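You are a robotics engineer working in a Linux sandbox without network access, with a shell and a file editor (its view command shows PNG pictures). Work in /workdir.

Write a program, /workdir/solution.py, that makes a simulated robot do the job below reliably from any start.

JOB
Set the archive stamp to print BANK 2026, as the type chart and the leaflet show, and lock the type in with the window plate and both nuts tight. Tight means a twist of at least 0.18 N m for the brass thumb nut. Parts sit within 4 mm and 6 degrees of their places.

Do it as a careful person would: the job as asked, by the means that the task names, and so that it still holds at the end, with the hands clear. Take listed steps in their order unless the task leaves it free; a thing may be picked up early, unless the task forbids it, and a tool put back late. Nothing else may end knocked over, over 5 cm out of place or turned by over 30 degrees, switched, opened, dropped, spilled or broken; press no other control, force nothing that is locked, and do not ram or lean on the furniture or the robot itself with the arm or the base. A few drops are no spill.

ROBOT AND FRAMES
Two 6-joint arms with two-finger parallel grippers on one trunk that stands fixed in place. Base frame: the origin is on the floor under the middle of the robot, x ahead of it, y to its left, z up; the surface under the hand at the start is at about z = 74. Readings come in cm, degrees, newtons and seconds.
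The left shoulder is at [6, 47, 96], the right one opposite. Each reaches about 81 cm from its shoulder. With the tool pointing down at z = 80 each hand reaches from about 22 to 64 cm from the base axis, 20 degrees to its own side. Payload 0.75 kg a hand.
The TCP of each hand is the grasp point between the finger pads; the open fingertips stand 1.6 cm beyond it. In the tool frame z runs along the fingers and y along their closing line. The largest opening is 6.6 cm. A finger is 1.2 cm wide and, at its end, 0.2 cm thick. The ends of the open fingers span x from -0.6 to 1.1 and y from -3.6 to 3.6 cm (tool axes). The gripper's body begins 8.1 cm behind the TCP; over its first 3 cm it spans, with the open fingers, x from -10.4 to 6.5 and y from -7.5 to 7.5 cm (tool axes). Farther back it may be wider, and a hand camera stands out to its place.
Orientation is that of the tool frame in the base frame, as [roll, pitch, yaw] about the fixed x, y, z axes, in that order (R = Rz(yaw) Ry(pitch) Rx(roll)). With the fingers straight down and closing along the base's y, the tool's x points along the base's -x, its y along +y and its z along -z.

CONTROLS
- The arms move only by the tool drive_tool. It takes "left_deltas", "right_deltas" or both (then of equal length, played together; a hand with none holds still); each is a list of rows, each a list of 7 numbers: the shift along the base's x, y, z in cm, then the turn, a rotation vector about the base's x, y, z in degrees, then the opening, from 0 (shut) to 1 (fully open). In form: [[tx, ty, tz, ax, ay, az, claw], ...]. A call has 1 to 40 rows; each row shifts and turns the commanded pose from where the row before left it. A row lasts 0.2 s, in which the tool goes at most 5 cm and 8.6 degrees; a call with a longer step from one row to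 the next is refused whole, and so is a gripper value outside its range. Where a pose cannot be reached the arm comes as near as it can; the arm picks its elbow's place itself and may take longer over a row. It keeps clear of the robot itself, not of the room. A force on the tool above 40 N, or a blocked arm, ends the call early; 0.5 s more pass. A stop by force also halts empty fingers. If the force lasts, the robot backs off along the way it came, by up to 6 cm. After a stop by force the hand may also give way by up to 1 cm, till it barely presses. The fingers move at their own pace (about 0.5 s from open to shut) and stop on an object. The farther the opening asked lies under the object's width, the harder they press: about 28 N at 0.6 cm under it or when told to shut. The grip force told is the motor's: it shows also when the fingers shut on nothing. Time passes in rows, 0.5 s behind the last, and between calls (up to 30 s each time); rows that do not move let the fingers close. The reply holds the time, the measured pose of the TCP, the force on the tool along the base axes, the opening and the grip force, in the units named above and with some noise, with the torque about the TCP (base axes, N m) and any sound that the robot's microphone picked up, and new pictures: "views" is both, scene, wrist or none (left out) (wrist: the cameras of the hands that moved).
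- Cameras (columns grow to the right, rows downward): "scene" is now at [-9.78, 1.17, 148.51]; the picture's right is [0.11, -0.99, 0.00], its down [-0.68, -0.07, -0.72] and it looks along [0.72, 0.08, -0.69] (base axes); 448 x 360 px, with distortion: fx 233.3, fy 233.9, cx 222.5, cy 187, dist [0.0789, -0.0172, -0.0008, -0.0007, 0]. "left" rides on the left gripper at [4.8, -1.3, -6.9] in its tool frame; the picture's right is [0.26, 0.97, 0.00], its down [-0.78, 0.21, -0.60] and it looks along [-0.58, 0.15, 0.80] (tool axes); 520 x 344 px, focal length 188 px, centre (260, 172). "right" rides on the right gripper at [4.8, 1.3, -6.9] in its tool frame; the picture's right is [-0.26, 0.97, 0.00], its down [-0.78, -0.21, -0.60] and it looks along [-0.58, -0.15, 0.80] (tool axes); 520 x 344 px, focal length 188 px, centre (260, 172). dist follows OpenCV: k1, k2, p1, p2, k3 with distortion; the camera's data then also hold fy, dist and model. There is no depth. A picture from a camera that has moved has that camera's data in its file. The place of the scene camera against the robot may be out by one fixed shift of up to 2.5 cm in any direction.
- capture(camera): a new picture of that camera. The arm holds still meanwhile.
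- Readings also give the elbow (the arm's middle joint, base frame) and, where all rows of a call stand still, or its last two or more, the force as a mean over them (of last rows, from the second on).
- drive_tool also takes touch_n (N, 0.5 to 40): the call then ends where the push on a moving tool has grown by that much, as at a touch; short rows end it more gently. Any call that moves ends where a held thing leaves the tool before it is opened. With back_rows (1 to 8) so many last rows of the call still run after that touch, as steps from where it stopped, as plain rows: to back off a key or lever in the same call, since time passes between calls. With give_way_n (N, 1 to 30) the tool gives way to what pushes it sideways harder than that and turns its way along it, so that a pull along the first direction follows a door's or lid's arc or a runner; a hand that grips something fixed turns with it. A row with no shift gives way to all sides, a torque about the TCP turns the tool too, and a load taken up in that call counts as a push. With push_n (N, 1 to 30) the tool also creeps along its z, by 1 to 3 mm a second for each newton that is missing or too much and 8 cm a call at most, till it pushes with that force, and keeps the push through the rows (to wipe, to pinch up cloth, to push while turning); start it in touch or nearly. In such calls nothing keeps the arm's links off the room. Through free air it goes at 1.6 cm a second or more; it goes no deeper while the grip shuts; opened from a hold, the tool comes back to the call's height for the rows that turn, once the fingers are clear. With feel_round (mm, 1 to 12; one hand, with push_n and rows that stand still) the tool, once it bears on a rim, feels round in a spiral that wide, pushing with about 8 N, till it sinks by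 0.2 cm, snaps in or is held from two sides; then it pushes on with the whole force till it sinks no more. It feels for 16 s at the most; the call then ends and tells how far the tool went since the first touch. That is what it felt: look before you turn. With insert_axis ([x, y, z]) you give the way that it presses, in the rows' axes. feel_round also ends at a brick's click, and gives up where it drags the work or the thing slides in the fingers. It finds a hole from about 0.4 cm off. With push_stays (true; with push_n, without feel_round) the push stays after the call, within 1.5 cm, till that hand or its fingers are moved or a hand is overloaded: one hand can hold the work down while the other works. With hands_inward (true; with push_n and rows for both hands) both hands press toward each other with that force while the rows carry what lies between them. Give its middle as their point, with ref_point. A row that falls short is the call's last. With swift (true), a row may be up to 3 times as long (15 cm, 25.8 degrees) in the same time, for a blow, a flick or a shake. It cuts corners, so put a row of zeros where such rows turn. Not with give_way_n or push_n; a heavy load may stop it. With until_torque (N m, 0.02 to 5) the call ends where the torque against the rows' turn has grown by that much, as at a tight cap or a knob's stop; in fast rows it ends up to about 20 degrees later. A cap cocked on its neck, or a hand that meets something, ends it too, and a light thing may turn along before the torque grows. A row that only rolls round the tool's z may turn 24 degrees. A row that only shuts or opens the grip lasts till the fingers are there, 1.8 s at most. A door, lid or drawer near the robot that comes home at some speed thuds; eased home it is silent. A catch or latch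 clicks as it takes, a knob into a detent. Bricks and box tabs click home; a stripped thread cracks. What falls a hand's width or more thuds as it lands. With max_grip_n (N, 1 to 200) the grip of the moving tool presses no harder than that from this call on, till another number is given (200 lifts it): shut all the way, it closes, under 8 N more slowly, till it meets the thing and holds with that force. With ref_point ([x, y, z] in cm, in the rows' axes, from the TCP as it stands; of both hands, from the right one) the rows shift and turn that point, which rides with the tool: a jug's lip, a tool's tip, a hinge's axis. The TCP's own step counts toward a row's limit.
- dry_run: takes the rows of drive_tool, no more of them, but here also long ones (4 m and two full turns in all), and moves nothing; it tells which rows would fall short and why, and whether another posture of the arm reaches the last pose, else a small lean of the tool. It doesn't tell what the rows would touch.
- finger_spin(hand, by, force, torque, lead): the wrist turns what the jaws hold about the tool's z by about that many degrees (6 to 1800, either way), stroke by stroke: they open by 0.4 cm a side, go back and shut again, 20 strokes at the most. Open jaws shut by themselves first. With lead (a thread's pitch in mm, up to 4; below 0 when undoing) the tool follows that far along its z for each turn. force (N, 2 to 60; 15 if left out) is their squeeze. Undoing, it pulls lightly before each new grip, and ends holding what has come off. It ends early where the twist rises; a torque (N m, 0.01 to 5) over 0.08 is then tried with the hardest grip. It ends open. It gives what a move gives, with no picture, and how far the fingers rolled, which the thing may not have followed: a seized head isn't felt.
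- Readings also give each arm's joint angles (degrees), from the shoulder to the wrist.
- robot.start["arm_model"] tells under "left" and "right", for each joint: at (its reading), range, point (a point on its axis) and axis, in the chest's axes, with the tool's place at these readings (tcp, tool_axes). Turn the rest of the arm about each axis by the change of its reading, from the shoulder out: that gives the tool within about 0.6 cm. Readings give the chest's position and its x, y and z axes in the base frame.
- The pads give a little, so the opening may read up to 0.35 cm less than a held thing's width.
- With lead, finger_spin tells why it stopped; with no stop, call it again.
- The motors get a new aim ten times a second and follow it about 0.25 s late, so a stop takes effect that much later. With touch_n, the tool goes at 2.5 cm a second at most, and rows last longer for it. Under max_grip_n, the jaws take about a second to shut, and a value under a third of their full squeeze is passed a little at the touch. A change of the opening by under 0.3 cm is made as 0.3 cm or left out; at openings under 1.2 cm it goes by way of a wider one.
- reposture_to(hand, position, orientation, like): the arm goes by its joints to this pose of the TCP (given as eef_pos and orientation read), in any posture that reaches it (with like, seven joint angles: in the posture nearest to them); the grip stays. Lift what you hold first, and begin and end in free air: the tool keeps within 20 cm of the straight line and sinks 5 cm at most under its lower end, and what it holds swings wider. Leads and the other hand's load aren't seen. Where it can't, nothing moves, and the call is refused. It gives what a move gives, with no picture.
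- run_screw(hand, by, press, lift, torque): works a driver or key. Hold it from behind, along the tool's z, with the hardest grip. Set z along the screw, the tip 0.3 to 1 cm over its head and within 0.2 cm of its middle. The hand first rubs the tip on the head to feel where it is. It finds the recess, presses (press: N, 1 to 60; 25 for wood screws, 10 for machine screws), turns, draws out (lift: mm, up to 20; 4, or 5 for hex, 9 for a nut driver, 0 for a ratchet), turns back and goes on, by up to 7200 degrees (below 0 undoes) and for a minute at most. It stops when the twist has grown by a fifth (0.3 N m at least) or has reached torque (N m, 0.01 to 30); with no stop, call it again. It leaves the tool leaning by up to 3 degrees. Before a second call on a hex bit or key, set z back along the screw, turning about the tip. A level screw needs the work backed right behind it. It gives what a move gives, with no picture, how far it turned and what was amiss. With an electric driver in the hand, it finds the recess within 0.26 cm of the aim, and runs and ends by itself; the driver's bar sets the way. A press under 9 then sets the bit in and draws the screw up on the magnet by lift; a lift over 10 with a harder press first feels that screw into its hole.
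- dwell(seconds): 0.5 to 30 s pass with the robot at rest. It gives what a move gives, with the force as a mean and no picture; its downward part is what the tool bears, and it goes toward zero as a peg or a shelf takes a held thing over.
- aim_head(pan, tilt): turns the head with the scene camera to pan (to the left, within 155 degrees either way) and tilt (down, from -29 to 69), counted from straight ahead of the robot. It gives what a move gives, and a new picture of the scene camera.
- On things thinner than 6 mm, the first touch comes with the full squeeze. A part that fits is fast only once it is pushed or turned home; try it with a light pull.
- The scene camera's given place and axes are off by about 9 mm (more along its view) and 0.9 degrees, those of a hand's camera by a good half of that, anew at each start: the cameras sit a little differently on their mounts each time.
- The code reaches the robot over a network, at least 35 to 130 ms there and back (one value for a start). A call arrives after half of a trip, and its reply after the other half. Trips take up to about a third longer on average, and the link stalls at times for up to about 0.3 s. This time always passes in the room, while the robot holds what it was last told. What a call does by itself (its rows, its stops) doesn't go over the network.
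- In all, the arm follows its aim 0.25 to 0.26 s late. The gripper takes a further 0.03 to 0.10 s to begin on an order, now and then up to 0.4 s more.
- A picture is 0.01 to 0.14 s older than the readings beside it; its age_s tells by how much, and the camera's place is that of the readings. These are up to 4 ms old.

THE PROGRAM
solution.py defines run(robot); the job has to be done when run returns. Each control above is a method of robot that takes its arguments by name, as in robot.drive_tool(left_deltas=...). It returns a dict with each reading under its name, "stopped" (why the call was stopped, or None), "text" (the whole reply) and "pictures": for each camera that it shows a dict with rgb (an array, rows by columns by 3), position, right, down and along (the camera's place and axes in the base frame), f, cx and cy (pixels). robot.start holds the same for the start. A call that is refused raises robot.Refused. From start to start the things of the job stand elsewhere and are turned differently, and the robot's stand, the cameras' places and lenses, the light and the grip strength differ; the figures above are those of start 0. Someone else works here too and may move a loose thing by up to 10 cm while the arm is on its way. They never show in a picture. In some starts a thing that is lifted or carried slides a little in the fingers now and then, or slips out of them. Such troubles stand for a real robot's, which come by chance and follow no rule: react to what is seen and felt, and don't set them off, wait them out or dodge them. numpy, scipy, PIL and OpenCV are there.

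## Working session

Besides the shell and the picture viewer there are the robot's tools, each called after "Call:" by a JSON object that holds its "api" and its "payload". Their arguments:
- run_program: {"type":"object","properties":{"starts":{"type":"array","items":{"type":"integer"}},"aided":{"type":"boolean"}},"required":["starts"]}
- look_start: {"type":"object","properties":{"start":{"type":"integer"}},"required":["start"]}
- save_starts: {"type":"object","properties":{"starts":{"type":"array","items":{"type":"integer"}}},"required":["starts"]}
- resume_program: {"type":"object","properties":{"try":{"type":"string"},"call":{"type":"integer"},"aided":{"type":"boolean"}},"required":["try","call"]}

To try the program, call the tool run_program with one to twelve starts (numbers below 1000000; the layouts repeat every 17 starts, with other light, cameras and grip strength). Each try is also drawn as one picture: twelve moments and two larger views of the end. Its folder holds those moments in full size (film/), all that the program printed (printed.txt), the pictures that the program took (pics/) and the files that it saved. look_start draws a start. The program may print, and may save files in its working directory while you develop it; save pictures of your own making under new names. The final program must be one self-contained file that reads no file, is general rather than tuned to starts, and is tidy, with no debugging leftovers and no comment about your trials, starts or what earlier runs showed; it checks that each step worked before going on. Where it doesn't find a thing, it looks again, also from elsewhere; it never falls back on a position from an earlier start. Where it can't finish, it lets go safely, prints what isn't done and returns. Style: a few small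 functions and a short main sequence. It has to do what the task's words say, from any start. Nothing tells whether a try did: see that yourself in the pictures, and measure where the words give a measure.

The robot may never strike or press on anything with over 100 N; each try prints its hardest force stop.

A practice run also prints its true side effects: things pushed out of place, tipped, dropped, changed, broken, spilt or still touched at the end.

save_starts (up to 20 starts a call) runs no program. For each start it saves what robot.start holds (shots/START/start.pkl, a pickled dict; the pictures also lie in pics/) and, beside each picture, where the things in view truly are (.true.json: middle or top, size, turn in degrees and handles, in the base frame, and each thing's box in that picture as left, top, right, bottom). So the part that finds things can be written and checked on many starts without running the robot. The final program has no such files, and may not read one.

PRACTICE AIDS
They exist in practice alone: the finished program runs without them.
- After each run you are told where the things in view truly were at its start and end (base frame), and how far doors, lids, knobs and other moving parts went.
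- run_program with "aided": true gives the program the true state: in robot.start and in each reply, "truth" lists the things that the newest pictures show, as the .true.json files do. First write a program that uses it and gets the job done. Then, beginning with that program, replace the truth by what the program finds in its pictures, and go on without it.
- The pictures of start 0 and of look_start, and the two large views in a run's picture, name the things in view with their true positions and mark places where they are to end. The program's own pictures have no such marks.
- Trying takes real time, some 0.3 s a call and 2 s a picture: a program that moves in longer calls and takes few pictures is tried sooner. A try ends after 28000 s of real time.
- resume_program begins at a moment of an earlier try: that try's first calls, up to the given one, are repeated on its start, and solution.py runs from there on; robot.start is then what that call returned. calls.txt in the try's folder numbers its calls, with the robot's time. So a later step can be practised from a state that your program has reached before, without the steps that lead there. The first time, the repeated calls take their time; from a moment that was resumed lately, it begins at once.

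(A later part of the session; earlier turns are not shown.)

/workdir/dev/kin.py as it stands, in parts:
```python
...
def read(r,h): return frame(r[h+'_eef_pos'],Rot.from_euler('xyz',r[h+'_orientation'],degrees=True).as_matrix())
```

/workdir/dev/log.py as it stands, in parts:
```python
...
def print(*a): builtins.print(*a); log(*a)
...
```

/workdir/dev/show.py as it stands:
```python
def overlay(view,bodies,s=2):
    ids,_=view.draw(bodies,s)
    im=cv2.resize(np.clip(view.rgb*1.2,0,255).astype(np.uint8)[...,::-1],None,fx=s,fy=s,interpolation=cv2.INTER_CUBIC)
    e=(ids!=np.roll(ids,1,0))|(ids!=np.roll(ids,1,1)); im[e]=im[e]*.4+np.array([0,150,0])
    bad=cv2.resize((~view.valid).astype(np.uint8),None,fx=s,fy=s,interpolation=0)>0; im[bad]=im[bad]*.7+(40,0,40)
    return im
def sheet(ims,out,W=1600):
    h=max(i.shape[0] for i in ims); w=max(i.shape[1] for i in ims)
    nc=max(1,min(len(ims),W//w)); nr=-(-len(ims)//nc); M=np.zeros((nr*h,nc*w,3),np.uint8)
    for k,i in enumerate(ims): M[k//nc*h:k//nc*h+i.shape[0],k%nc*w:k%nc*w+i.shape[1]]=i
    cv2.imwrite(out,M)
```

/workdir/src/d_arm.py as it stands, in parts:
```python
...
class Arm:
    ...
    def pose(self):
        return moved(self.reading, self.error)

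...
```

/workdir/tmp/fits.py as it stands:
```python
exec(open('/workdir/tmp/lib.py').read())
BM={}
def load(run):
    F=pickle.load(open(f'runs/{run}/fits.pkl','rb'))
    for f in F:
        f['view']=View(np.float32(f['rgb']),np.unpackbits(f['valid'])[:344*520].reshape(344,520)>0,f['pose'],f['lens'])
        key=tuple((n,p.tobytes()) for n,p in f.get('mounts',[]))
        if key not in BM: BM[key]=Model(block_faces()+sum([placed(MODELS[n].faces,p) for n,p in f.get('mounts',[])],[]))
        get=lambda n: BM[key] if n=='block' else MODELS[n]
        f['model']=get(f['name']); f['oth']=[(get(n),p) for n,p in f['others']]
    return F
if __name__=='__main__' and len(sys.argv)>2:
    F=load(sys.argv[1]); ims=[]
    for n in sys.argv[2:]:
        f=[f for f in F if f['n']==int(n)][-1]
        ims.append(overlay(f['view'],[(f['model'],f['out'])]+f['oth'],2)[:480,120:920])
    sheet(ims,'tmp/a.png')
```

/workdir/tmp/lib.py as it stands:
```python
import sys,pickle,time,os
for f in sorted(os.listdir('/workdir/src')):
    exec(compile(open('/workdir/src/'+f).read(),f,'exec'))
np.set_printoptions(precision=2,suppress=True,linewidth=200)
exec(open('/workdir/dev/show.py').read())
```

Call:
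{"api": "run_program", "payload": {"starts": [1,2,6,9]}}

```text
start 1: the program ran to its end; ended at 99 s after 77 calls; force stops 0; side effects: none; picture: runs/019_start1/film.png
truly, at the start (base frame, cm): letter b type middle [47.7, 35.8, 75.3], turned -91.0 degrees; letter a type middle [33.2, -3.8, 75.3], turned -100.0 degrees; letter n type middle [48.7, 46.7, 75.3], turned -67.0 degrees; letter k type middle [56.9, -23.4, 75.3], turned -55.0 degrees; type spacer middle [44.8, 31.9, 75.0], turned -102.0 degrees; figure two type middle [55.4, -3.1, 75.3], turned -77.0 degrees; figure nought type middle [37.2, 25.3, 75.3], turned -75.0 degrees; figure two type middle [42.4, 47.1, 75.3], turned -81.0 degrees; figure six type middle [41.2, -12.6, 75.3], turned -79.0 degrees; window plate middle [56.0, 35.7, 75.5], turned -89.0 degrees; brass thumb nut middle [60.6, 1.9, 74.5], turned 121.0 degrees; brass thumb nut middle [57.7, -12.1, 74.5], turned 94.0 degrees; figure five type middle [43.0, 36.5, 75.3], turned -86.0 degrees; plate rest middle [56.0, 35.7, 74.6], turned -89.0 degrees; stamp block middle [45.0, 10.0, 76.6], turned -90.0 degrees; letter x type middle [49.0, -16.5, 75.3], turned -97.0 degrees
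truly, at the end (base frame, cm): letter b type middle [47.7, 35.8, 75.3], turned -91.0 degrees; letter a type middle [33.2, -3.8, 75.3], turned -100.0 degrees; letter n type middle [48.7, 46.7, 75.3], turned -67.0 degrees; type spacer middle [44.8, 31.9, 75.0], turned -102.0 degrees; figure two type middle [55.4, -3.1, 75.3], turned -77.0 degrees; figure nought type middle [37.2, 25.3, 75.3], turned -75.0 degrees; figure two type middle [42.4, 47.1, 75.3], turned -81.0 degrees; figure six type middle [41.2, -12.6, 75.3], turned -79.0 degrees; window plate middle [56.0, 35.7, 75.5], turned -89.0 degrees; brass thumb nut middle [60.6, 1.9, 74.5], turned 121.0 degrees; brass thumb nut middle [57.7, -12.1, 74.5], turned 94.0 degrees; stamp block middle [45.0, 10.0, 76.6], turned -90.0 degrees; letter x type middle [49.0, -16.5, 75.3], turned -97.0 degrees; figure five type middle [43.0, 36.5, 75.3], turned -86.0 degrees; plate rest middle [56.0, 35.7, 74.6], turned -89.0 degrees; type chart middle [80.6, -9.1, 83.5], turned -64.0 degrees
left -135 0.70 stud seen off [-0.28 0.07 0.22] in tool [-0.12 0.26 -0.22] [0.74 -1.21 -0.05] lean 0.2
left -45 0.83 stud seen off [-0.03 0.00 -0.00] in tool [0.03 0.01 0.00] [0.07 -0.03 -0.03] lean 0.1
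left 45 0.76 stud seen off [-0.13 -0.30 0.03] in tool [-0.27 -0.19 -0.03] [0.30 1.10 0.00] lean 0.1
left 135 0.74 stud seen off [-0.35 -0.23 -0.01] in tool [-0.39 0.15 0.01] [1.20 2.05 0.10] lean 0.0
  mean in tool [-0.19 0.06 -0.06] mount [0.57 1.00 -0.88 0.24 0.07 -0.34]
right -135 0.53 stud seen off [-0.07 -0.10 0.16] in tool [-0.07 0.10 -0.16] [-1.08 -1.90 0.37] lean 1.7
right -45 0.71 stud seen off [-0.01 -0.02 -0.04] in tool [0.02 0.01 0.04] [0.17 0.81 -0.16] lean 1.5
right 45 0.68 stud seen off [0.18 -0.18 -0.01] in tool [-0.17 -0.18 0.02] [0.38 1.23 0.19] lean 1.7
right 135 0.71 stud seen off [0.04 -0.31 0.15] in tool [-0.31 0.04 -0.15] [0.45 0.97 -0.05] lean 2.0
  mean in tool [-0.13 -0.01 -0.06] mount [-0.46 -0.31 0.01 -0.07 0.03 0.01]
cpu 15 s, pictures 33

start 2: the program ran to its end; ended at 103 s after 76 calls; force stops 0; side effects: none; picture: runs/019_start2/film.png
truly, at the start (base frame, cm): letter b type middle [37.7, 28.3, 75.3], turned -84.0 degrees; letter a type middle [35.1, -1.1, 75.3], turned -104.0 degrees; letter n type middle [35.6, 38.7, 75.3], turned -67.0 degrees; letter k type middle [54.4, -25.7, 75.3], turned -101.0 degrees; type spacer middle [31.3, 29.4, 75.0], turned -105.0 degrees; figure two type middle [35.2, -17.1, 75.3], turned -87.0 degrees; figure nought type middle [36.8, 20.6, 75.3], turned -120.0 degrees; figure two type middle [50.9, 41.2, 75.3], turned -96.0 degrees; figure six type middle [38.4, -9.1, 75.3], turned -63.0 degrees; window plate middle [57.8, 29.5, 75.5], turned -86.0 degrees; brass thumb nut middle [63.5, -6.5, 74.5], turned 121.0 degrees; brass thumb nut middle [57.4, -7.9, 74.5], turned 121.0 degrees; figure five type middle [43.0, 36.5, 75.3], turned -86.0 degrees; plate rest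 middle [57.8, 29.5, 74.6], turned -86.0 degrees; stamp block middle [45.0, 10.0, 76.6], turned -90.0 degrees; letter x type middle [49.0, -16.5, 75.3], turned -97.0 degrees
truly, at the end (base frame, cm): letter b type middle [37.7, 28.3, 75.3], turned -84.0 degrees; letter a type middle [35.1, -1.1, 75.3], turned -104.0 degrees; letter n type middle [35.6, 38.7, 75.3], turned -67.0 degrees; letter k type middle [54.4, -25.7, 75.3], turned -101.0 degrees; type spacer middle [31.3, 29.4, 75.0], turned -105.0 degrees; figure two type middle [35.2, -17.1, 75.3], turned -87.0 degrees; figure nought type middle [36.8, 20.6, 75.3], turned -120.0 degrees; figure two type middle [50.9, 41.2, 75.3], turned -96.0 degrees; figure six type middle [38.4, -9.1, 75.3], turned -63.0 degrees; window plate middle [57.8, 29.5, 75.5], turned -86.0 degrees; brass thumb nut middle [63.5, -6.5, 74.5], turned 121.0 degrees; brass thumb nut middle [57.4, -7.9, 74.5], turned 121.0 degrees; stamp block middle [45.0, 10.0, 76.6], turned -90.0 degrees; letter x type middle [49.0, -16.5, 75.3], turned -97.0 degrees; figure five type middle [43.0, 36.5, 75.3], turned -86.0 degrees; plate rest middle [57.8, 29.5, 74.6], turned -86.0 degrees
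left -135 0.71 stud seen off [-0.07 0.24 0.13] in tool [-0.24 0.02 -0.13] [-0.79 -1.47 0.07] lean 0.5
left -45 0.83 stud seen off [-0.00 -0.00 -0.00] in tool [0.00 -0.00 0.00] [-0.02 -0.00 -0.01] lean 0.4
left 45 0.72 stud seen off [-0.21 -0.12 0.03] in tool [-0.08 -0.23 -0.02] [1.04 -0.43 0.08] lean 0.6
left 135 0.71 stud seen off [-0.26 0.07 -0.04] in tool [-0.24 -0.12 0.05] [0.52 0.52 0.08] lean 0.9
  mean in tool [-0.14 -0.08 -0.03] mount [-0.66 -0.00 0.08 0.21 -0.05 -0.12]
right -135 0.61 stud seen off [0.02 -0.05 -0.03] in tool [0.02 0.05 0.03] [-0.14 1.07 -0.12] lean 3.0
right -45 0.68 stud seen off [-0.02 -0.00 0.02] in tool [0.00 0.02 -0.03] [-0.16 -0.25 -0.09] lean 3.2
right 45 0.72 stud seen off [0.02 -0.04 -0.08] in tool [-0.01 -0.04 0.08] [0.29 -0.53 0.03] lean 3.2
right 135 0.72 stud seen off [0.05 -0.10 0.04] in tool [-0.10 0.04 -0.04] [0.87 -0.43 0.34] lean 3.2
  mean in tool [-0.03 0.02 0.01] mount [-0.12 -0.27 0.13 -0.11 0.01 0.03]
cpu 14 s, pictures 33

start 6: the program ran to its end; ended at 97 s after 73 calls; force stops 0; side effects: none; picture: runs/019_start6/film.png
truly, at the start (base frame, cm): letter b type middle [51.1, 26.6, 75.3], turned -66.0 degrees; letter a type middle [56.3, 0.6, 75.3], turned -92.0 degrees; letter n type middle [35.1, 36.4, 75.3], turned -78.0 degrees; letter k type middle [49.5, -21.6, 75.3], turned -88.0 degrees; type spacer middle [36.3, 25.7, 75.0], turned -113.0 degrees; figure two type middle [41.2, -11.5, 75.3], turned -97.0 degrees; figure nought type middle [36.6, 31.8, 75.3], turned -115.0 degrees; figure two type middle [38.2, 45.7, 75.3], turned -73.0 degrees; figure six type middle [49.8, -12.0, 75.3], turned -108.0 degrees; window plate middle [58.9, 36.3, 75.5], turned -85.0 degrees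; brass thumb nut middle [62.5, -4.0, 74.5], turned 71.0 degrees; brass thumb nut middle [56.0, -13.9, 74.5], turned 67.0 degrees; stamp block middle [45.0, 10.0, 76.6], turned -90.0 degrees; figure five type middle [43.0, 36.5, 75.3], turned -86.0 degrees; letter x type middle [49.0, -16.5, 75.3], turned -97.0 degrees; plate rest middle [58.9, 36.3, 74.6], turned -85.0 degrees
truly, at the end (base frame, cm): letter b type middle [51.1, 26.6, 75.3], turned -66.0 degrees; letter a type middle [56.3, 0.6, 75.3], turned -92.0 degrees; letter n type middle [35.1, 36.4, 75.3], turned -78.0 degrees; letter k type middle [49.5, -21.6, 75.3], turned -88.0 degrees; type spacer middle [36.3, 25.7, 75.0], turned -113.0 degrees; figure two type middle [41.2, -11.5, 75.3], turned -97.0 degrees; figure nought type middle [36.6, 31.8, 75.3], turned -115.0 degrees; figure two type middle [38.2, 45.7, 75.3], turned -73.0 degrees; figure six type middle [49.8, -12.0, 75.3], turned -108.0 degrees; window plate middle [58.9, 36.3, 75.5], turned -85.0 degrees; brass thumb nut middle [62.5, -4.0, 74.5], turned 71.0 degrees; brass thumb nut middle [56.0, -13.9, 74.5], turned 67.0 degrees; stamp block middle [45.0, 10.0, 76.6], turned -90.0 degrees; letter x type middle [49.0, -16.5, 75.3], turned -97.0 degrees; figure five type middle [43.0, 36.5, 75.3], turned -86.0 degrees; plate rest middle [58.9, 36.3, 74.6], turned -85.0 degrees
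left -135 0.74 stud seen off [-0.03 0.08 0.31] in tool [-0.08 0.02 -0.31] [-0.38 -2.08 0.14] lean 1.3
left -45 0.80 stud seen off [0.02 -0.00 0.00] in tool [-0.02 -0.01 -0.00] [-0.05 -0.10 -0.12] lean 1.1
left 45 0.71 stud seen off [-0.14 -0.07 0.11] in tool [-0.03 -0.16 -0.11] [-0.22 -0.42 -0.05] lean 1.1
left 135 0.72 stud seen off [-0.14 -0.03 -0.02] in tool [-0.14 -0.01 0.02] [0.01 1.18 0.12] lean 1.3
  mean in tool [-0.07 -0.04 -0.10] mount [0.28 -0.49 -0.59 0.18 0.04 -0.09]
right -135 0.60 stud seen off [-0.10 -0.19 0.01] in tool [-0.12 0.17 -0.02] [-0.61 0.86 -0.18] lean 2.0
right -45 0.68 stud seen off [-0.08 0.01 -0.01] in tool [-0.03 0.08 0.01] [0.09 -0.99 -0.09] lean 1.9
right 45 0.65 stud seen off [0.18 -0.05 0.00] in tool [-0.17 -0.07 0.00] [-0.45 -1.15 -0.02] lean 2.5
right 135 0.61 stud seen off [0.15 -0.28 0.17] in tool [-0.29 0.12 -0.18] [0.31 -0.35 0.54] lean 2.0
  mean in tool [-0.15 0.07 -0.05] mount [0.30 -0.19 0.16 -0.23 0.13 0.19]
cpu 15 s, pictures 33

start 9: the program ran to its end; ended at 97 s after 76 calls; force stops 0; side effects: none; picture: runs/019_start9/film.png
truly, at the start (base frame, cm): letter b type middle [49.0, 36.4, 75.3], turned -85.0 degrees; letter a type middle [30.3, 2.8, 75.3], turned -122.0 degrees; letter n type middle [33.9, 45.1, 75.3], turned -48.0 degrees; letter k type middle [42.7, -22.8, 75.3], turned -105.0 degrees; type spacer middle [33.9, 18.3, 75.0], turned -119.0 degrees; figure two type middle [36.7, -4.5, 75.3], turned -75.0 degrees; figure nought type middle [53.9, 29.9, 75.3], turned -72.0 degrees; figure two type middle [48.9, 30.9, 75.3], turned -91.0 degrees; figure six type middle [47.3, -9.2, 75.3], turned -67.0 degrees; window plate middle [60.6, 26.2, 75.5], turned -88.0 degrees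; brass thumb nut middle [59.3, -4.4, 74.5], turned 85.0 degrees; brass thumb nut middle [67.4, -10.4, 74.5], turned 56.0 degrees; stamp block middle [45.0, 10.0, 76.6], turned -90.0 degrees; figure five type middle [43.0, 36.5, 75.3], turned -86.0 degrees; letter x type middle [49.0, -16.5, 75.3], turned -97.0 degrees; plate rest middle [60.6, 26.2, 74.6], turned -88.0 degrees
truly, at the end (base frame, cm): letter b type middle [49.0, 36.4, 75.3], turned -85.0 degrees; letter a type middle [30.3, 2.8, 75.3], turned -122.0 degrees; letter n type middle [33.9, 45.1, 75.3], turned -48.0 degrees; letter k type middle [42.7, -22.8, 75.3], turned -105.0 degrees; type spacer middle [33.9, 18.3, 75.0], turned -119.0 degrees; figure two type middle [36.7, -4.5, 75.3], turned -75.0 degrees; figure nought type middle [53.9, 29.9, 75.3], turned -72.0 degrees; figure two type middle [48.9, 30.9, 75.3], turned -91.0 degrees; figure six type middle [47.3, -9.2, 75.3], turned -67.0 degrees; window plate middle [60.6, 26.2, 75.5], turned -88.0 degrees; brass thumb nut middle [59.3, -4.4, 74.5], turned 85.0 degrees; stamp block middle [45.0, 10.0, 76.6], turned -90.0 degrees; letter x type middle [49.0, -16.5, 75.3], turned -97.0 degrees; figure five type middle [43.0, 36.5, 75.3], turned -86.0 degrees; plate rest middle [60.6, 26.2, 74.6], turned -88.0 degrees; type chart middle [81.2, -16.9, 83.5], turned -82.0 degrees
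left -135 0.70 stud seen off [-0.05 0.22 0.18] in tool [-0.22 0.00 -0.18] [0.11 -1.41 0.06] lean 0.3
left -45 0.82 stud seen off [0.00 -0.01 0.01] in tool [-0.00 -0.01 -0.01] [0.01 -0.06 -0.93] lean 0.6
left 45 0.69 stud seen off [-0.27 -0.05 0.05] in tool [0.01 -0.28 -0.04] [0.39 -0.27 -0.61] lean 0.7
left 135 0.69 stud seen off [-0.26 0.16 -0.02] in tool [-0.22 -0.21 0.03] [0.57 0.86 -0.57] lean 0.7
  mean in tool [-0.11 -0.12 -0.05] mount [-0.53 0.23 0.25 0.16 0.03 -0.16]
right -135 0.58 stud seen off [0.00 -0.07 -0.12] in tool [-0.00 0.07 0.12] [-0.01 -0.12 0.54] lean 1.9
right -45 0.64 stud seen off [0.04 0.00 -0.04] in tool [0.00 -0.04 0.04] [0.06 0.15 -0.92] lean 1.7
right 45 0.70 stud seen off [0.06 -0.00 -0.01] in tool [-0.06 -0.01 0.01] [-0.02 -0.48 -0.05] lean 1.3
right 135 0.73 stud seen off [0.15 -0.11 0.26] in tool [-0.12 0.15 -0.26] [0.98 0.30 -0.96] lean 1.9
  mean in tool [-0.05 0.04 -0.02] mount [0.06 -0.47 -0.58 -0.19 0.08 0.18]
cpu 14 s, pictures 33
```

```bash
cd /workdir && grep -v "recognise" runs/009_start6/dev.txt | tail -22 | cut -c1-220; python - <<'EOF'
exec(open('tmp/fits.py').read().split('if __name__')[0])
F=load('009_start6'); f=F[-1]; d=pickle.load(open('runs/009_start6/state_1.pkl','rb'))
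T=f['view'].pose@inv(d['arms']['left']['mount']); print(T)
print([(n,p[:2,3]) for n,p,s in d['loose']])
ims=[overlay(f['view'],[(f['model'],f['out'])],1) for f in F[-2:]]
for k in sorted(os.listdir('runs/009_start6/film'))[-2:]: ims.append(cv2.imread('runs/009_start6/film/'+k))
sheet(ims,'tmp/a.png',1100)
EOF
```

```text
[87]   l to [56.46 1.49 76.57] off [-0.92 0.79 0.42 0.89 0.60 -0.48] w 3.8 F [-23.2, 13.3, 5.5]
[88]   l to [56.46 1.49 76.57] off [-1.45 0.99 -0.26 1.87 1.80 -0.98] w 3.8 F [-22.0, 13.3, 6.9]
[89]   l to [56.46 1.49 76.57] off [-2.00 1.19 -0.92 2.81 2.96 -1.19] w 3.8 F [-21.0, 12.8, 5.3]
[90]    grip 0 0.0
[90] Traceback (most recent call last):
  File "solution.py", line 937, in run
    set_type(bench,name); checkpoint(bench,k+1)
    ~~~~~~~~^^^^^^^^^^^^
  File "solution.py", line 853, in set_type
    fetch(bench, name, arm, [-90])
    ~~~~~^^^^^^^^^^^^^^^^^^^^^^^^^
  File "solution.py", line 834, in fetch
    relay(bench, thing, arm, wanted)
    ~~~~~^^^^^^^^^^^^^^^^^^^^^^^^^^^
  File "solution.py", line 821, in relay
    take(bench, helper, thing, grip)
    ~~~~^^^^^^^^^^^^^^^^^^^^^^^^^^^^
  File "solution.py", line 766, in take
    raise Trouble(f'the fingers missed {thing.name}')
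<run_path>.Trouble: the fingers missed A

[90] cpu 11 s, pictures 34
[[ 0.01  1.   -0.01 56.51]
 [ 0.67 -0.01 -0.75  4.  ]
 [-0.75  0.   -0.67 78.98]
 [ 0.    0.    0.    1.  ]]
[('plate', array([58.67, 36.  ])), ('2', array([37.42, 45.43])), ('N', array([34.75, 36.09])), ('5', array([42.69, 36.03])), ('0', array([36.53, 31.58])), ('spacer', array([35.29, 26.  ])), ('A', array([56.09,  0.82])), ('nut', array([63.9 , -3.32])), ('2', array([ 42.01, -10.71])), ('6', array([ 50.45, -11.27])), ('nut', array([ 56.66, -13.37])), ('X', array([ 49.65, -15.68])), ('K', array([ 50.34, -21.27]))]
```

View /workdir/tmp/a.png

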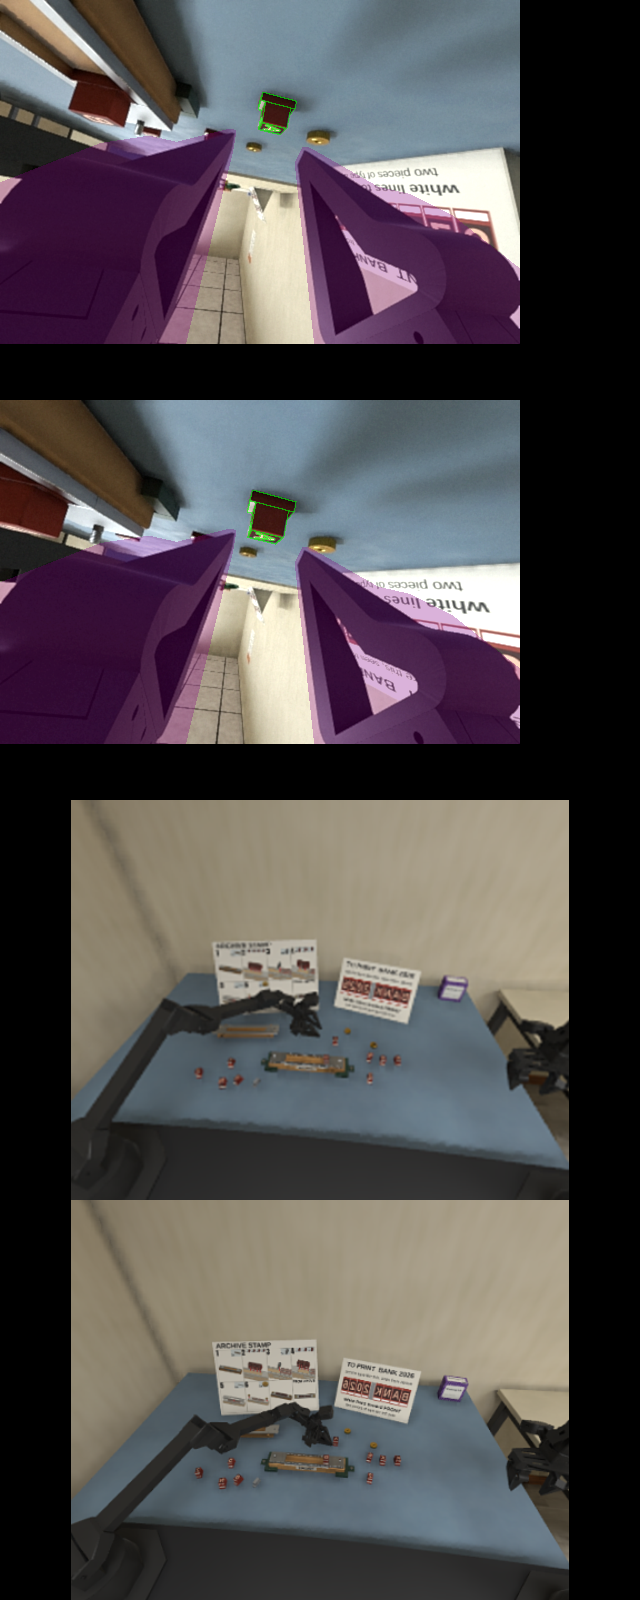

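```bash
cd /workdir && wc -l src/*.py dev/*.py && cat src/a_geo.py src/b_models.py src/c_vision.py
```

```text
   54 src/a_geo.py
  141 src/b_models.py
  206 src/c_vision.py
   78 src/c_where.py
  153 src/d_arm.py
  101 src/e_bench.py
  122 src/f_handle.py
   58 src/g_job.py
   52 dev/arm0.py
    2 dev/blob.py
   29 dev/e1.py
   25 dev/e2.py
   33 dev/e3.py
   29 dev/kin.py
   64 dev/log.py
   36 dev/mod0.py
   47 dev/mod1.py
    9 dev/r1.py
    7 dev/r2.py
   42 dev/r3.py
   39 dev/r4.py
   23 dev/r5.py
   27 dev/shape.py
   11 dev/show.py
  127 dev/vis0.py
 1515 total
import cv2
import numpy as np
from numpy.linalg import inv, norm
from scipy.spatial.transform import Rotation

TABLE_Z = 74.


class Trouble(Exception):
    """A step did not work out; the message says why."""


# ---------------------------------------------------------------- poses (4 x 4, cm and degrees)

def turn(vector):
    return Rotation.from_rotvec(vector, degrees=True).as_matrix()


def frame(place=(0, 0, 0), axes=np.eye(3)):
    pose = np.eye(4)
    pose[:3, :3], pose[:3, 3] = axes, place
    return pose


def at(x=0., y=0., z=0., yaw=0., pitch=0., roll=0.):
    return frame((x, y, z), turn((0, 0, yaw)) @ turn((0, pitch, 0)) @ turn((roll, 0, 0)))


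def apply(pose, points):
    return np.asarray(points) @ pose[:3, :3].T + pose[:3, 3]


def gap(a, b):
    """Shift and turn, along the outer axes, that lead from pose a to pose b."""
    return np.r_[b[:3, 3] - a[:3, 3], Rotation.from_matrix(b[:3, :3] @ a[:3, :3].T).as_rotvec(degrees=True)]


def moved(pose, step):
    return frame(pose[:3, 3] + step[:3], turn(step[3:]) @ pose[:3, :3])


def raised(pose, height):
    return at(z=height) @ pose


def heading(pose):
    return np.degrees(np.arctan2(pose[1, 0], pose[0, 0]))


def lean(pose):
    return np.degrees(np.arccos(np.clip(abs(pose[2, 2]), 0, 1)))


DOWN = at(pitch=180)


# ---------------------------------------------------------------- the shapes of the things
# Origins lie in the middle of the underside; x points to the back, y to the left.

TABLE, STEEL, WOOD, GREEN, BLACK = (98, 116, 128), (120, 118, 112), (160, 112, 60), (36, 54, 38), (35, 35, 35)
RED, WHITE, DARK, INK, BRASS = (125, 42, 34), (195, 192, 185), (62, 40, 38), (215, 170, 140), (140, 105, 35)
SHINE = (235, 235, 235)
FLOOR, RIM, HALF_WIDTH, HALF_LENGTH = 3., 3.7, 1.55, 7.5  # the channel in the block
STUD_Y, STUD_TOP, PLATE_SEAT, PLATE_THICKNESS, REST_HEIGHT = 11.3, 5.1, 3.77, .4, 1.3
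WIDTH = dict(B=1.8, A=1.9, N=1.9, K=1.8, X=1.9, spacer=1., **dict.fromkeys('0256', 1.6))
STROKES = {  # the mirrored faces of the type, as pairs of y and x in tenths of a millimetre
    'B': [[-45, 4, 16, 4, 37, 23, 38, 48, 14, 59, -47, 59, -47, -54, 16, -54, 41, -47, 48, -22, 35, -3, 11, 5]],
    'A': [[53, -60, 9, 63, -8, 63, -52, -59], [30, -20, -32, -20]],
    'N': [[45, 66, 48, -58, 33, -56, -36, 63, -52, 67, -48, -57]],
    'K': [[-43, 60, -44, -55], [40, 60, -30, -7], [-3, 6, 45, -56]],
    'X': [[47, 68, -52, -64], [-48, 71, 53, -66]],
    '0': [[-2, 72, 23, 64, 35, 31, 35, -25, 21, -56, -2, -63, -25, -56, -39, -25, -40, 30, -29, 62, -4, 72]],
    '2': [[-38, 44, -28, 61, -1, 68, 28, 61, 37, 38, 24, 10, -37, -47, -45, -63, 43, -61]],
    '5': [[35, 66, -35, 66, -39, 2, 4, 16, 32, 8, 42, -27, 32, -55, -7, -65, -43, -44]],
    '6': [[36, 53, 4, 71, -26, 57, -40, 18, -39, -29, -23, -56, 2, -64, 30, -56, 41, -25, 30, 7, 3, 14, -29, -2]]}


class Model:
    """Flat faces, each given as its corners and its colour."""

    def __init__(self, faces):
        self.faces, self.points = faces, np.concatenate([corners for corners, _ in faces])
        self.starts = np.cumsum([0] + [len(corners) for corners, _ in faces])
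        self.colours = np.float32([colour for _, colour in faces])
        normals = np.array([np.cross(corners, np.roll(corners, -1, 0)).sum(0) for corners, _ in faces])
        self.normals = normals / norm(normals, axis=1, keepdims=True)


def rect(xs, ys, z):
    """xs and ys are pairs of limits, or half sizes."""
    (x0, x1), (y0, y1) = ((-v, v) if np.isscalar(v) else sorted(v) for v in (xs, ys))
    return np.array([[x0, y0, z], [x1, y0, z], [x1, y1, z], [x0, y1, z]], float)


def ring(radius, z, y=0., corners=12):
    angles = np.arange(corners) * 2 * np.pi / corners
    return np.c_[radius * np.cos(angles), y + radius * np.sin(angles), np.full(corners, z)]


def prism(low, high, colour, shade=.7):
    side = np.multiply(colour, shade)
    walls = [(np.array([low[i - 1], low[i], high[i], high[i - 1]]), side) for i in range(len(low))]
    return [(high, colour), (low[::-1], side)] + walls


def box(xs, ys, z0, z1, colour, shade=.7):
    return prism(rect(xs, ys, z0), rect(xs, ys, z1), colour, shade)


def front(x, y, z0, z1):
    return np.array([[x, y, z0], [x, -y, z0], [x, -y, z1], [x, y, z1]])


def placed(faces, pose):
    return [(apply(pose, corners), colour) for corners, colour in faces]


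def window(outer, inner, z0, z1):
    """A steel frame. The bevels that face the front shine."""
    faces = [(rect((x, x + .06), y, z1 + .002), SHINE) for x, y in (inner, (-outer[0], outer[1]))]
    for s in (-1, 1):
        faces += box((s * inner[0], s * outer[0]), inner[1], z0, z1, STEEL)
        faces += box(outer[0], (s * inner[1], s * outer[1]), z0, z1, STEEL)
    return faces


def block_faces():
    faces = box(2.5, 13.1, 0, FLOOR - .2, WOOD)[2:] + prism(rect(2.5, 13.1, FLOOR - .2), rect(2.3, 12.9, FLOOR), WOOD, 1)
    faces += window((2.15, 12.8), (HALF_WIDTH, HALF_LENGTH), FLOOR, RIM)
    faces += box((-2.51, -2.15), 7.4, FLOOR - .2, FLOOR + .01, (170, 170, 165)) + [(front(-2.51, 3.4, 1, 2.3), STEEL)]
    for s in (-1, 1):
        rings = [ring(r, z, s * STUD_Y, 10) for r, z in ((.3, RIM), (.3, 4.1), (.3, 4.95), (.2, STUD_TOP))]
        for low, high, shade in zip(rings, rings[1:], (.7, 1.2, 1.1)):
            faces += prism(low, high, STEEL, shade)
        faces += box(3.83, (s * 13.15, s * 14.5), 0, 1.14, GREEN) + box(1.25, (s * 14.5, s * 16.66), 0, .2, GREEN)
        faces += [(ring(.5, .52, s * 15.66), STEEL)]
        for xs in ((2.55, 3.83), (-2.55, -3.83)):
            faces += box(xs, (s * 9.98, s * 13.15), 0, 1.14, GREEN)
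    return faces


def glyph_picture(name):
    strokes = [np.int32(stroke).reshape(-1, 2) + 100 for stroke in STROKES[name]]
    return cv2.polylines(np.zeros((200, 200), np.uint8), strokes, False, 1, 22)


def glyph(name, z):
    """The outline of a glyph, holes included, as one polygon."""
    loops = [cv2.approxPolyDP(c, 1.5, True)[:, 0] for c in cv2.findContours(glyph_picture(name), cv2.RETR_LIST, 1)[0]]
    y, x = (np.concatenate([np.r_[loop, loop[:1], loops[0][:1]] for loop in loops]).T - 100) / 100
    return np.c_[x, y, np.full(len(x), z)]


def type_faces(name):
    half = WIDTH.get(name, 1.75) / 2
    if name == 'spacer':
        return box(1.5, half, 0, .73, (104, 106, 106), .55) + box(1.1, half, .73, 2, (140, 142, 141), .53)
    faces = box(1.5, half, 0, .73, RED, .5) + box(1.1, half, .73, 2.6, RED, .62)
    faces += [(rect((-1.49, -1.1), half - .04, .735), WHITE), (front(-1.105, half - .04, 2.05, 2.39), WHITE)]
    faces += [(rect(1.035, half - .065, 2.602), DARK)]
    faces += [(glyph(name, 2.604), INK) if name in STROKES else (rect(.75, half - .35, 2.604), (135, 100, 85))]
    return placed(faces, frame((0, 0, .036), np.eye(3) * .972))  # rounded edges make it look a little smaller


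def plate_faces():
    holes = [(ring(.37, PLATE_THICKNESS + .002, y), (50, 55, 60)) for y in (-STUD_Y, STUD_Y)]
    return window((2.3, 12.8), (1.14, 7.54), 0, PLATE_THICKNESS) + holes


def rest_faces():
    return box(3, 11, 0, .3, WOOD) + [face for y in (-9, 9) for face in box(3, (y - .37, y + .37), .3, 1.29, WOOD)]


def nut_faces():
    faces = prism(ring(1.27, .15, 0, 20), ring(1.27, 1.07, 0, 20), BRASS, .6) + prism(ring(.8, 1.07), ring(.77, 1.1), BRASS)
    return faces + [(ring(.35, 1.102), (35, 30, 15))]


def finger_faces(width):
    """The ends of both fingers, in the tool frame."""
    base = np.array([[-1.27, 0, -3], [1.89, 0, -3], [1.68, 1.71, -3], [-1.06, 1.71, -3]]) + (0, width / 2 + .1, 0)
    tip = np.array([[-.39, 0, 1.6], [.64, 0, 1.6], [.61, .2, 1.6], [-.36, .2, 1.6]]) + (0, width / 2 + .1, 0)
    return prism(base, tip, BLACK, 1) + prism(base[::-1] * (1, -1, 1), tip[::-1] * (1, -1, 1), BLACK, 1)


def finger_hulls(width):
    """Convex sets of points that enclose the whole fingers, in the tool frame."""
    parts = ([(.64, .22, 1.6), (-.39, .22, 1.6), (-2.3, 3.1, -7.5), (1.9, 1.7, -3), (1.9, 3.1, -7.5)],
             [(1.6, 1.5, -2.2), (0, 1.7, -3), (-1, 3.4, -7.5), (2.5, 3.4, -7.5), (2.5, 2.3, -4.2), (2.25, 1.9, -3.2)])
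    return [(np.r_[part, np.multiply(part, (1, 0, 1))] + (0, width / 2 + .09, 0)) * (1, s, 1)
            for part in parts for s in (-1, 1)]


MODELS = {name: Model(type_faces(name)) for name in (*WIDTH, 'type')}
MODELS.update(block=Model(block_faces()), plate=Model(plate_faces()), rest=Model(rest_faces()), nut=Model(nut_faces()))


# ---------------------------------------------------------------- seeing: draw a model, compare it with the picture

CHANNELS = np.float32([[.2, .2, .2], [1, 0, -1], [.5, -1, .5]]).T  # brightness and two colour differences


def blur(image, sigma):
    return cv2.GaussianBlur(image, (0, 0), sigma)


def grow(image, size):
    return cv2.dilate(image.astype(np.float32), np.ones((size, size)))


def in_front(corners, near=1.5):
    """The part of a polygon that lies before the lens."""
    kept = []
    for a, b in zip(np.roll(corners, 1, 0), corners):
        if (a[2] < near) != (b[2] < near):
            kept.append(a + (b - a) * (near - a[2]) / (b[2] - a[2]))
        if b[2] >= near:
            kept.append(b)
    return np.reshape(kept, (-1, 3))


def inside(corners, width, height):
    """Mask of the pixels whose middles lie in a polygon."""
    following, rows = np.roll(corners, 1, 0), np.arange(height)[:, None]
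    row, edge = np.nonzero((corners[:, 1] <= rows) != (following[:, 1] <= rows))
    a, b = corners[edge], following[edge]
    column = a[:, 0] + (row - a[:, 1]) * (b[:, 0] - a[:, 0]) / (b[:, 1] - a[:, 1])
    cuts = np.sort(row * width + np.clip(np.ceil(column), 0, width).astype(int))
    return np.repeat(np.arange(len(cuts) + 1) % 2 == 1, np.diff(np.r_[0, cuts, width * height])).reshape(height, width)


class View:
    """A picture, the mask of its usable pixels, and the pose and lens (f, cx, cy) of its camera."""

    def __init__(self, rgb, valid, pose, lens):
        self.rgb, self.valid, self.pose, self.lens = rgb, valid, pose, np.array(lens)
        self.size = np.array(valid.shape[::-1])

    def pixel(self, points):
        local = apply(inv(self.pose), points)
        return local[..., :2] / np.maximum(local[..., 2:], .5) * self.lens[0] + self.lens[1:]

    def ray(self, u, v):
        f, cx, cy = self.lens
        return np.stack([(u - cx) / f, (v - cy) / f, np.ones_like(u)], -1)

    def rays(self):
        return self.ray(*np.indices(self.valid.shape)[::-1])

    def sample(self, points):
        """The colours at a grid of points, and which of them are usable."""
        pixels = np.float32(self.pixel(points))
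        rgb, valid = (cv2.remap(np.float32(a), pixels, None, cv2.INTER_LINEAR) for a in (self.rgb, self.valid))
        return rgb, valid > .99

    def shows(self, points):
        """The share of the points that fall on usable pixels."""
        return self.sample(points[None])[1].mean()

    def crop(self, points, step):
        """The surroundings of the points, shrunk by the factor step."""
        pixels = self.pixel(points)
        low = np.clip(pixels.min(0) - 7 * step, 0, self.size - 4 * step).astype(int)
        size = np.maximum((np.minimum(pixels.max(0) + 7 * step, self.size) - low) // step, 4).astype(int)
        part = np.s_[low[1]:low[1] + size[1] * step, low[0]:low[0] + size[0] * step]
        rgb, valid = (cv2.resize(np.float32(a[part]), size, interpolation=cv2.INTER_AREA) for a in (self.rgb, self.valid))
        return View(rgb, valid > .99, self.pose, (self.lens + np.r_[0, .5 - low]) / step - (0, .5, .5))

    def overhead(self, middle, half, scale):
        """The square round a point, as if the camera looked straight down; scale is in pixels per cm."""
        pose, side = frame(self.pose[:3, 3], turn((180, 0, 0))), 2 * int(half * scale) + 1
        x, y, depth = apply(inv(pose), middle) * scale
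        top = View(None, np.zeros((side, side)), pose, (depth, side // 2 - x, side // 2 - y))
        top.rgb, top.valid = self.sample(apply(pose, top.rays() * depth / scale))
        return top

    def draw(self, bodies, zoom):
        """For each pixel of the zoomed picture, the number of the face there (0: none) and its inverse depth."""
        size, (f, cx, cy) = self.size * zoom, (self.lens + (0, .5, .5)) * zoom - (0, .5, .5)
        faces, nearness = np.zeros(size[::-1], np.int32), np.zeros(size[::-1], np.float32)
        across, down = np.float32((np.arange(size[0]) - cx) / f), np.float32((np.arange(size[1]) - cy) / f)
        number = 1
        for model, pose in bodies:
            local = inv(self.pose) @ pose
            points, normals = apply(local, model.points), model.normals @ local[:3, :3].T
            offsets = (normals * points[model.starts[:-1]]).sum(1)
            for i in np.flatnonzero(offsets < -.02):
                corners = points[model.starts[i]:model.starts[i + 1]]
                corners = corners if corners[:, 2].min() > 1.5 else in_front(corners)
                if len(corners) < 3:
                    continue
                pixels = corners[:, :2] / corners[:, 2:] * f + (cx, cy)
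                (u0, v0), (u1, v1) = np.clip([pixels.min(0), pixels.max(0) + 2], 0, size).astype(int)
                if u0 < u1 and v0 < v1:
                    a, b, c = np.float32(normals[i] / offsets[i])
                    near = np.minimum(a * across[u0:u1] + (b * down[v0:v1, None] + c), np.float32(1 / corners[:, 2].min()))
                    hit = inside(pixels - (u0, v0), u1 - u0, v1 - v0) & (near > nearness[v0:v1, u0:u1])
                    np.copyto(nearness[v0:v1, u0:u1], near, where=hit)
                    faces[v0:v1, u0:u1][hit] = number + i
            number += len(offsets)
        return faces, nearness

    def paint(self, faces, colours):
        return blur(cv2.resize(colours[faces], self.size, interpolation=cv2.INTER_AREA), .7)

    def detail(self, rgb):
        """Edges and fine marks, without the slow changes of light and shadow."""
        weight = np.float32(self.valid)
        fine, coarse = (blur(rgb * weight[..., None], s) / (blur(weight, s)[..., None] + 1e-3) for s in (.7, 2.5))
        return (fine - coarse) @ CHANNELS * weight[..., None]


def palette(bodies):
    return np.concatenate([np.float32([TABLE])] + [model.colours for model, _ in bodies])


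def compare(view, bodies, colours, recolour):
    """How well the first body matches the view, and the normal equations for a step of its pose."""
    model, pose = bodies[0]
    faces, nearness = view.draw(bodies, 3)
    middles, nearness = faces[1::3, 1::3], nearness[1::3, 1::3]
    if recolour:
        miss, numbers = (view.rgb - view.paint(faces, colours))[view.valid], middles[view.valid]
        sums = np.stack([np.bincount(numbers, channel, len(colours)) for channel in miss.T], 1)
        colours += (sums + 3 * (palette(bodies) - colours)) / (np.bincount(numbers, minlength=len(colours)) + 3)[:, None]
    drawn, seen = view.detail(view.paint(faces, colours)), view.detail(view.rgb)
    own = (middles > 0) & (middles <= len(model.colours))
    near, blocked = grow(nearness * own, 5), grow(nearness * ~own, 7)
    across, down = (cv2.Scharr(drawn, -1, *order, scale=1 / 32) for order in ((1, 0), (0, 1)))
    used = (blocked < near * 1.02) & (grow(~view.valid, 3) == 0) & ((across ** 2 + down ** 2 + drawn ** 2).sum(2) > 1)
    allowed = 20 + (.5 if recolour else 3) * blur((drawn ** 2).sum(2), 1.5)
    weight = 1 / (1 + blur(((seen - drawn) ** 2).sum(2), 1) / allowed)[used] / 400
    across, down, near, seen, drawn = across[used], down[used], near[used], seen[used], drawn[used]
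    rays, local = view.ray(*np.nonzero(used)[::-1]), inv(view.pose) @ pose
    shifts = np.stack([-across, -down, across * rays[:, :1] + down * rays[:, 1:2]], 2) @ local[:3, :3]
    shifts *= view.lens[0] * near[:, None, None]
    turns = np.radians(np.cross(apply(inv(local), rays / near[:, None])[:, None], shifts))
    slopes = np.concatenate([shifts, turns], 2).reshape(-1, 6)
    weighted = slopes.T * np.repeat(weight, 3)
    score = (seen * drawn).sum() / np.sqrt(((seen ** 2).sum() + 500) * ((drawn ** 2).sum() + 500))
    return score, weighted @ slopes, weighted @ (seen - drawn).ravel()


def fit(view, model, guess, slack, others=(), steps=(2, 1), start=None, recolour=True):
    """The score and pose of the best match near the guess; slack is how far that may be off, in the model's axes."""
    pose, prior = guess if start is None else start, np.diag(np.power(slack, -2.))
    for step in steps:
        part, colours = view.crop(apply(pose, model.points), step), palette([(model, pose), *others])
        for count in range(8):
            score, curvature, slope = compare(part, [(model, pose), *others], colours, recolour and step <= 2)
            change = np.linalg.solve(curvature + prior, slope + prior @ gap(np.eye(4), inv(pose) @ guess))
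            pose = pose @ moved(np.eye(4), change)
            if count and change @ curvature @ change < .3:
                break
    return score, pose


def search(view, parts, guesses, reach, scale):
    """Slide each guess over the table to its best match. Returns the scores and poses, the best first."""
    points = np.concatenate([apply(guesses[0] @ offset, model.points) for model, offset in parts])
    middle = (points.min(0) + points.max(0)) / 2
    half = norm(points - middle, axis=1).max() + 4 / scale
    stamp, area = view.overhead(middle, half, scale), view.overhead(middle, half + reach, scale)
    stamp.valid[:], seen, found = True, area.detail(area.rgb), []
    for guess in guesses:
        bodies = [(model, guess @ offset) for model, offset in parts]
        faces = stamp.draw(bodies, 2)[0]
        drawn = stamp.detail(stamp.paint(faces, palette(bodies)))
        energy = cv2.matchTemplate((seen ** 2).sum(2), grow(faces[::2, ::2] > 0, 5), cv2.TM_CCORR)
        scores = cv2.matchTemplate(seen, drawn, cv2.TM_CCORR) / np.sqrt((energy + .1 * (drawn ** 2).sum()) * (drawn ** 2).sum())
        _, score, _, place = cv2.minMaxLoc(scores)
        x, y = (np.array(place) - len(scores) // 2) / scale
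        found.append((score, at(x, -y) @ guess))
    return sorted(found, key=lambda match: -match[0])


def hand_view(picture, pose):
    """The view of a hand's camera, with the colours scaled so that the table has its usual one."""
    rgb = np.float32(picture['rgb'])
    table = np.median(rgb[(rgb[..., 2] > 1.1 * rgb[..., 0]) & (rgb[..., 2] > 50)], 0)
    lens = picture['f'], picture['cx'] - .5, picture['cy'] - .5
    return View(rgb * np.float32(TABLE / table), np.ones(rgb.shape[:2], bool), pose, lens)


def told_camera(picture):
    axes = Rotation.from_matrix(np.c_[picture['right'], picture['down'], picture['along']])
    return frame(picture['position'], axes.as_matrix())


def true_mount(picture, told_mount, width):
    """Where a camera sits on its tool, judged by where it shows the fingertips."""
    view = hand_view(picture, told_mount)
    light = view.rgb.max(2, keepdims=True)
    dark = np.percentile(light, 25)
    view.rgb = np.float32(BLACK + np.clip((light - dark - 8) / (100 - dark), 0, 1) * np.subtract(TABLE, BLACK))
    pixels, fingers = np.indices(view.valid.shape)[::-1].transpose(1, 2, 0), at(.17, .07, .21)
    for steps, radius in (((8, 4), 90), ((4, 2), 65), ((2, 1), 55)):
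        tips = view.pixel(apply(fingers, [(0, -width / 2, 1.6), (0, width / 2, 1.6)]))
        view.valid = norm(pixels[:, :, None] - tips, axis=3).min(2) < radius
        _, fingers = fit(view, Model(finger_faces(width)), fingers, (.6, .6, .6, .1, .1, .1), steps=steps, recolour=False)
    return inv(fingers) @ view.pose
```

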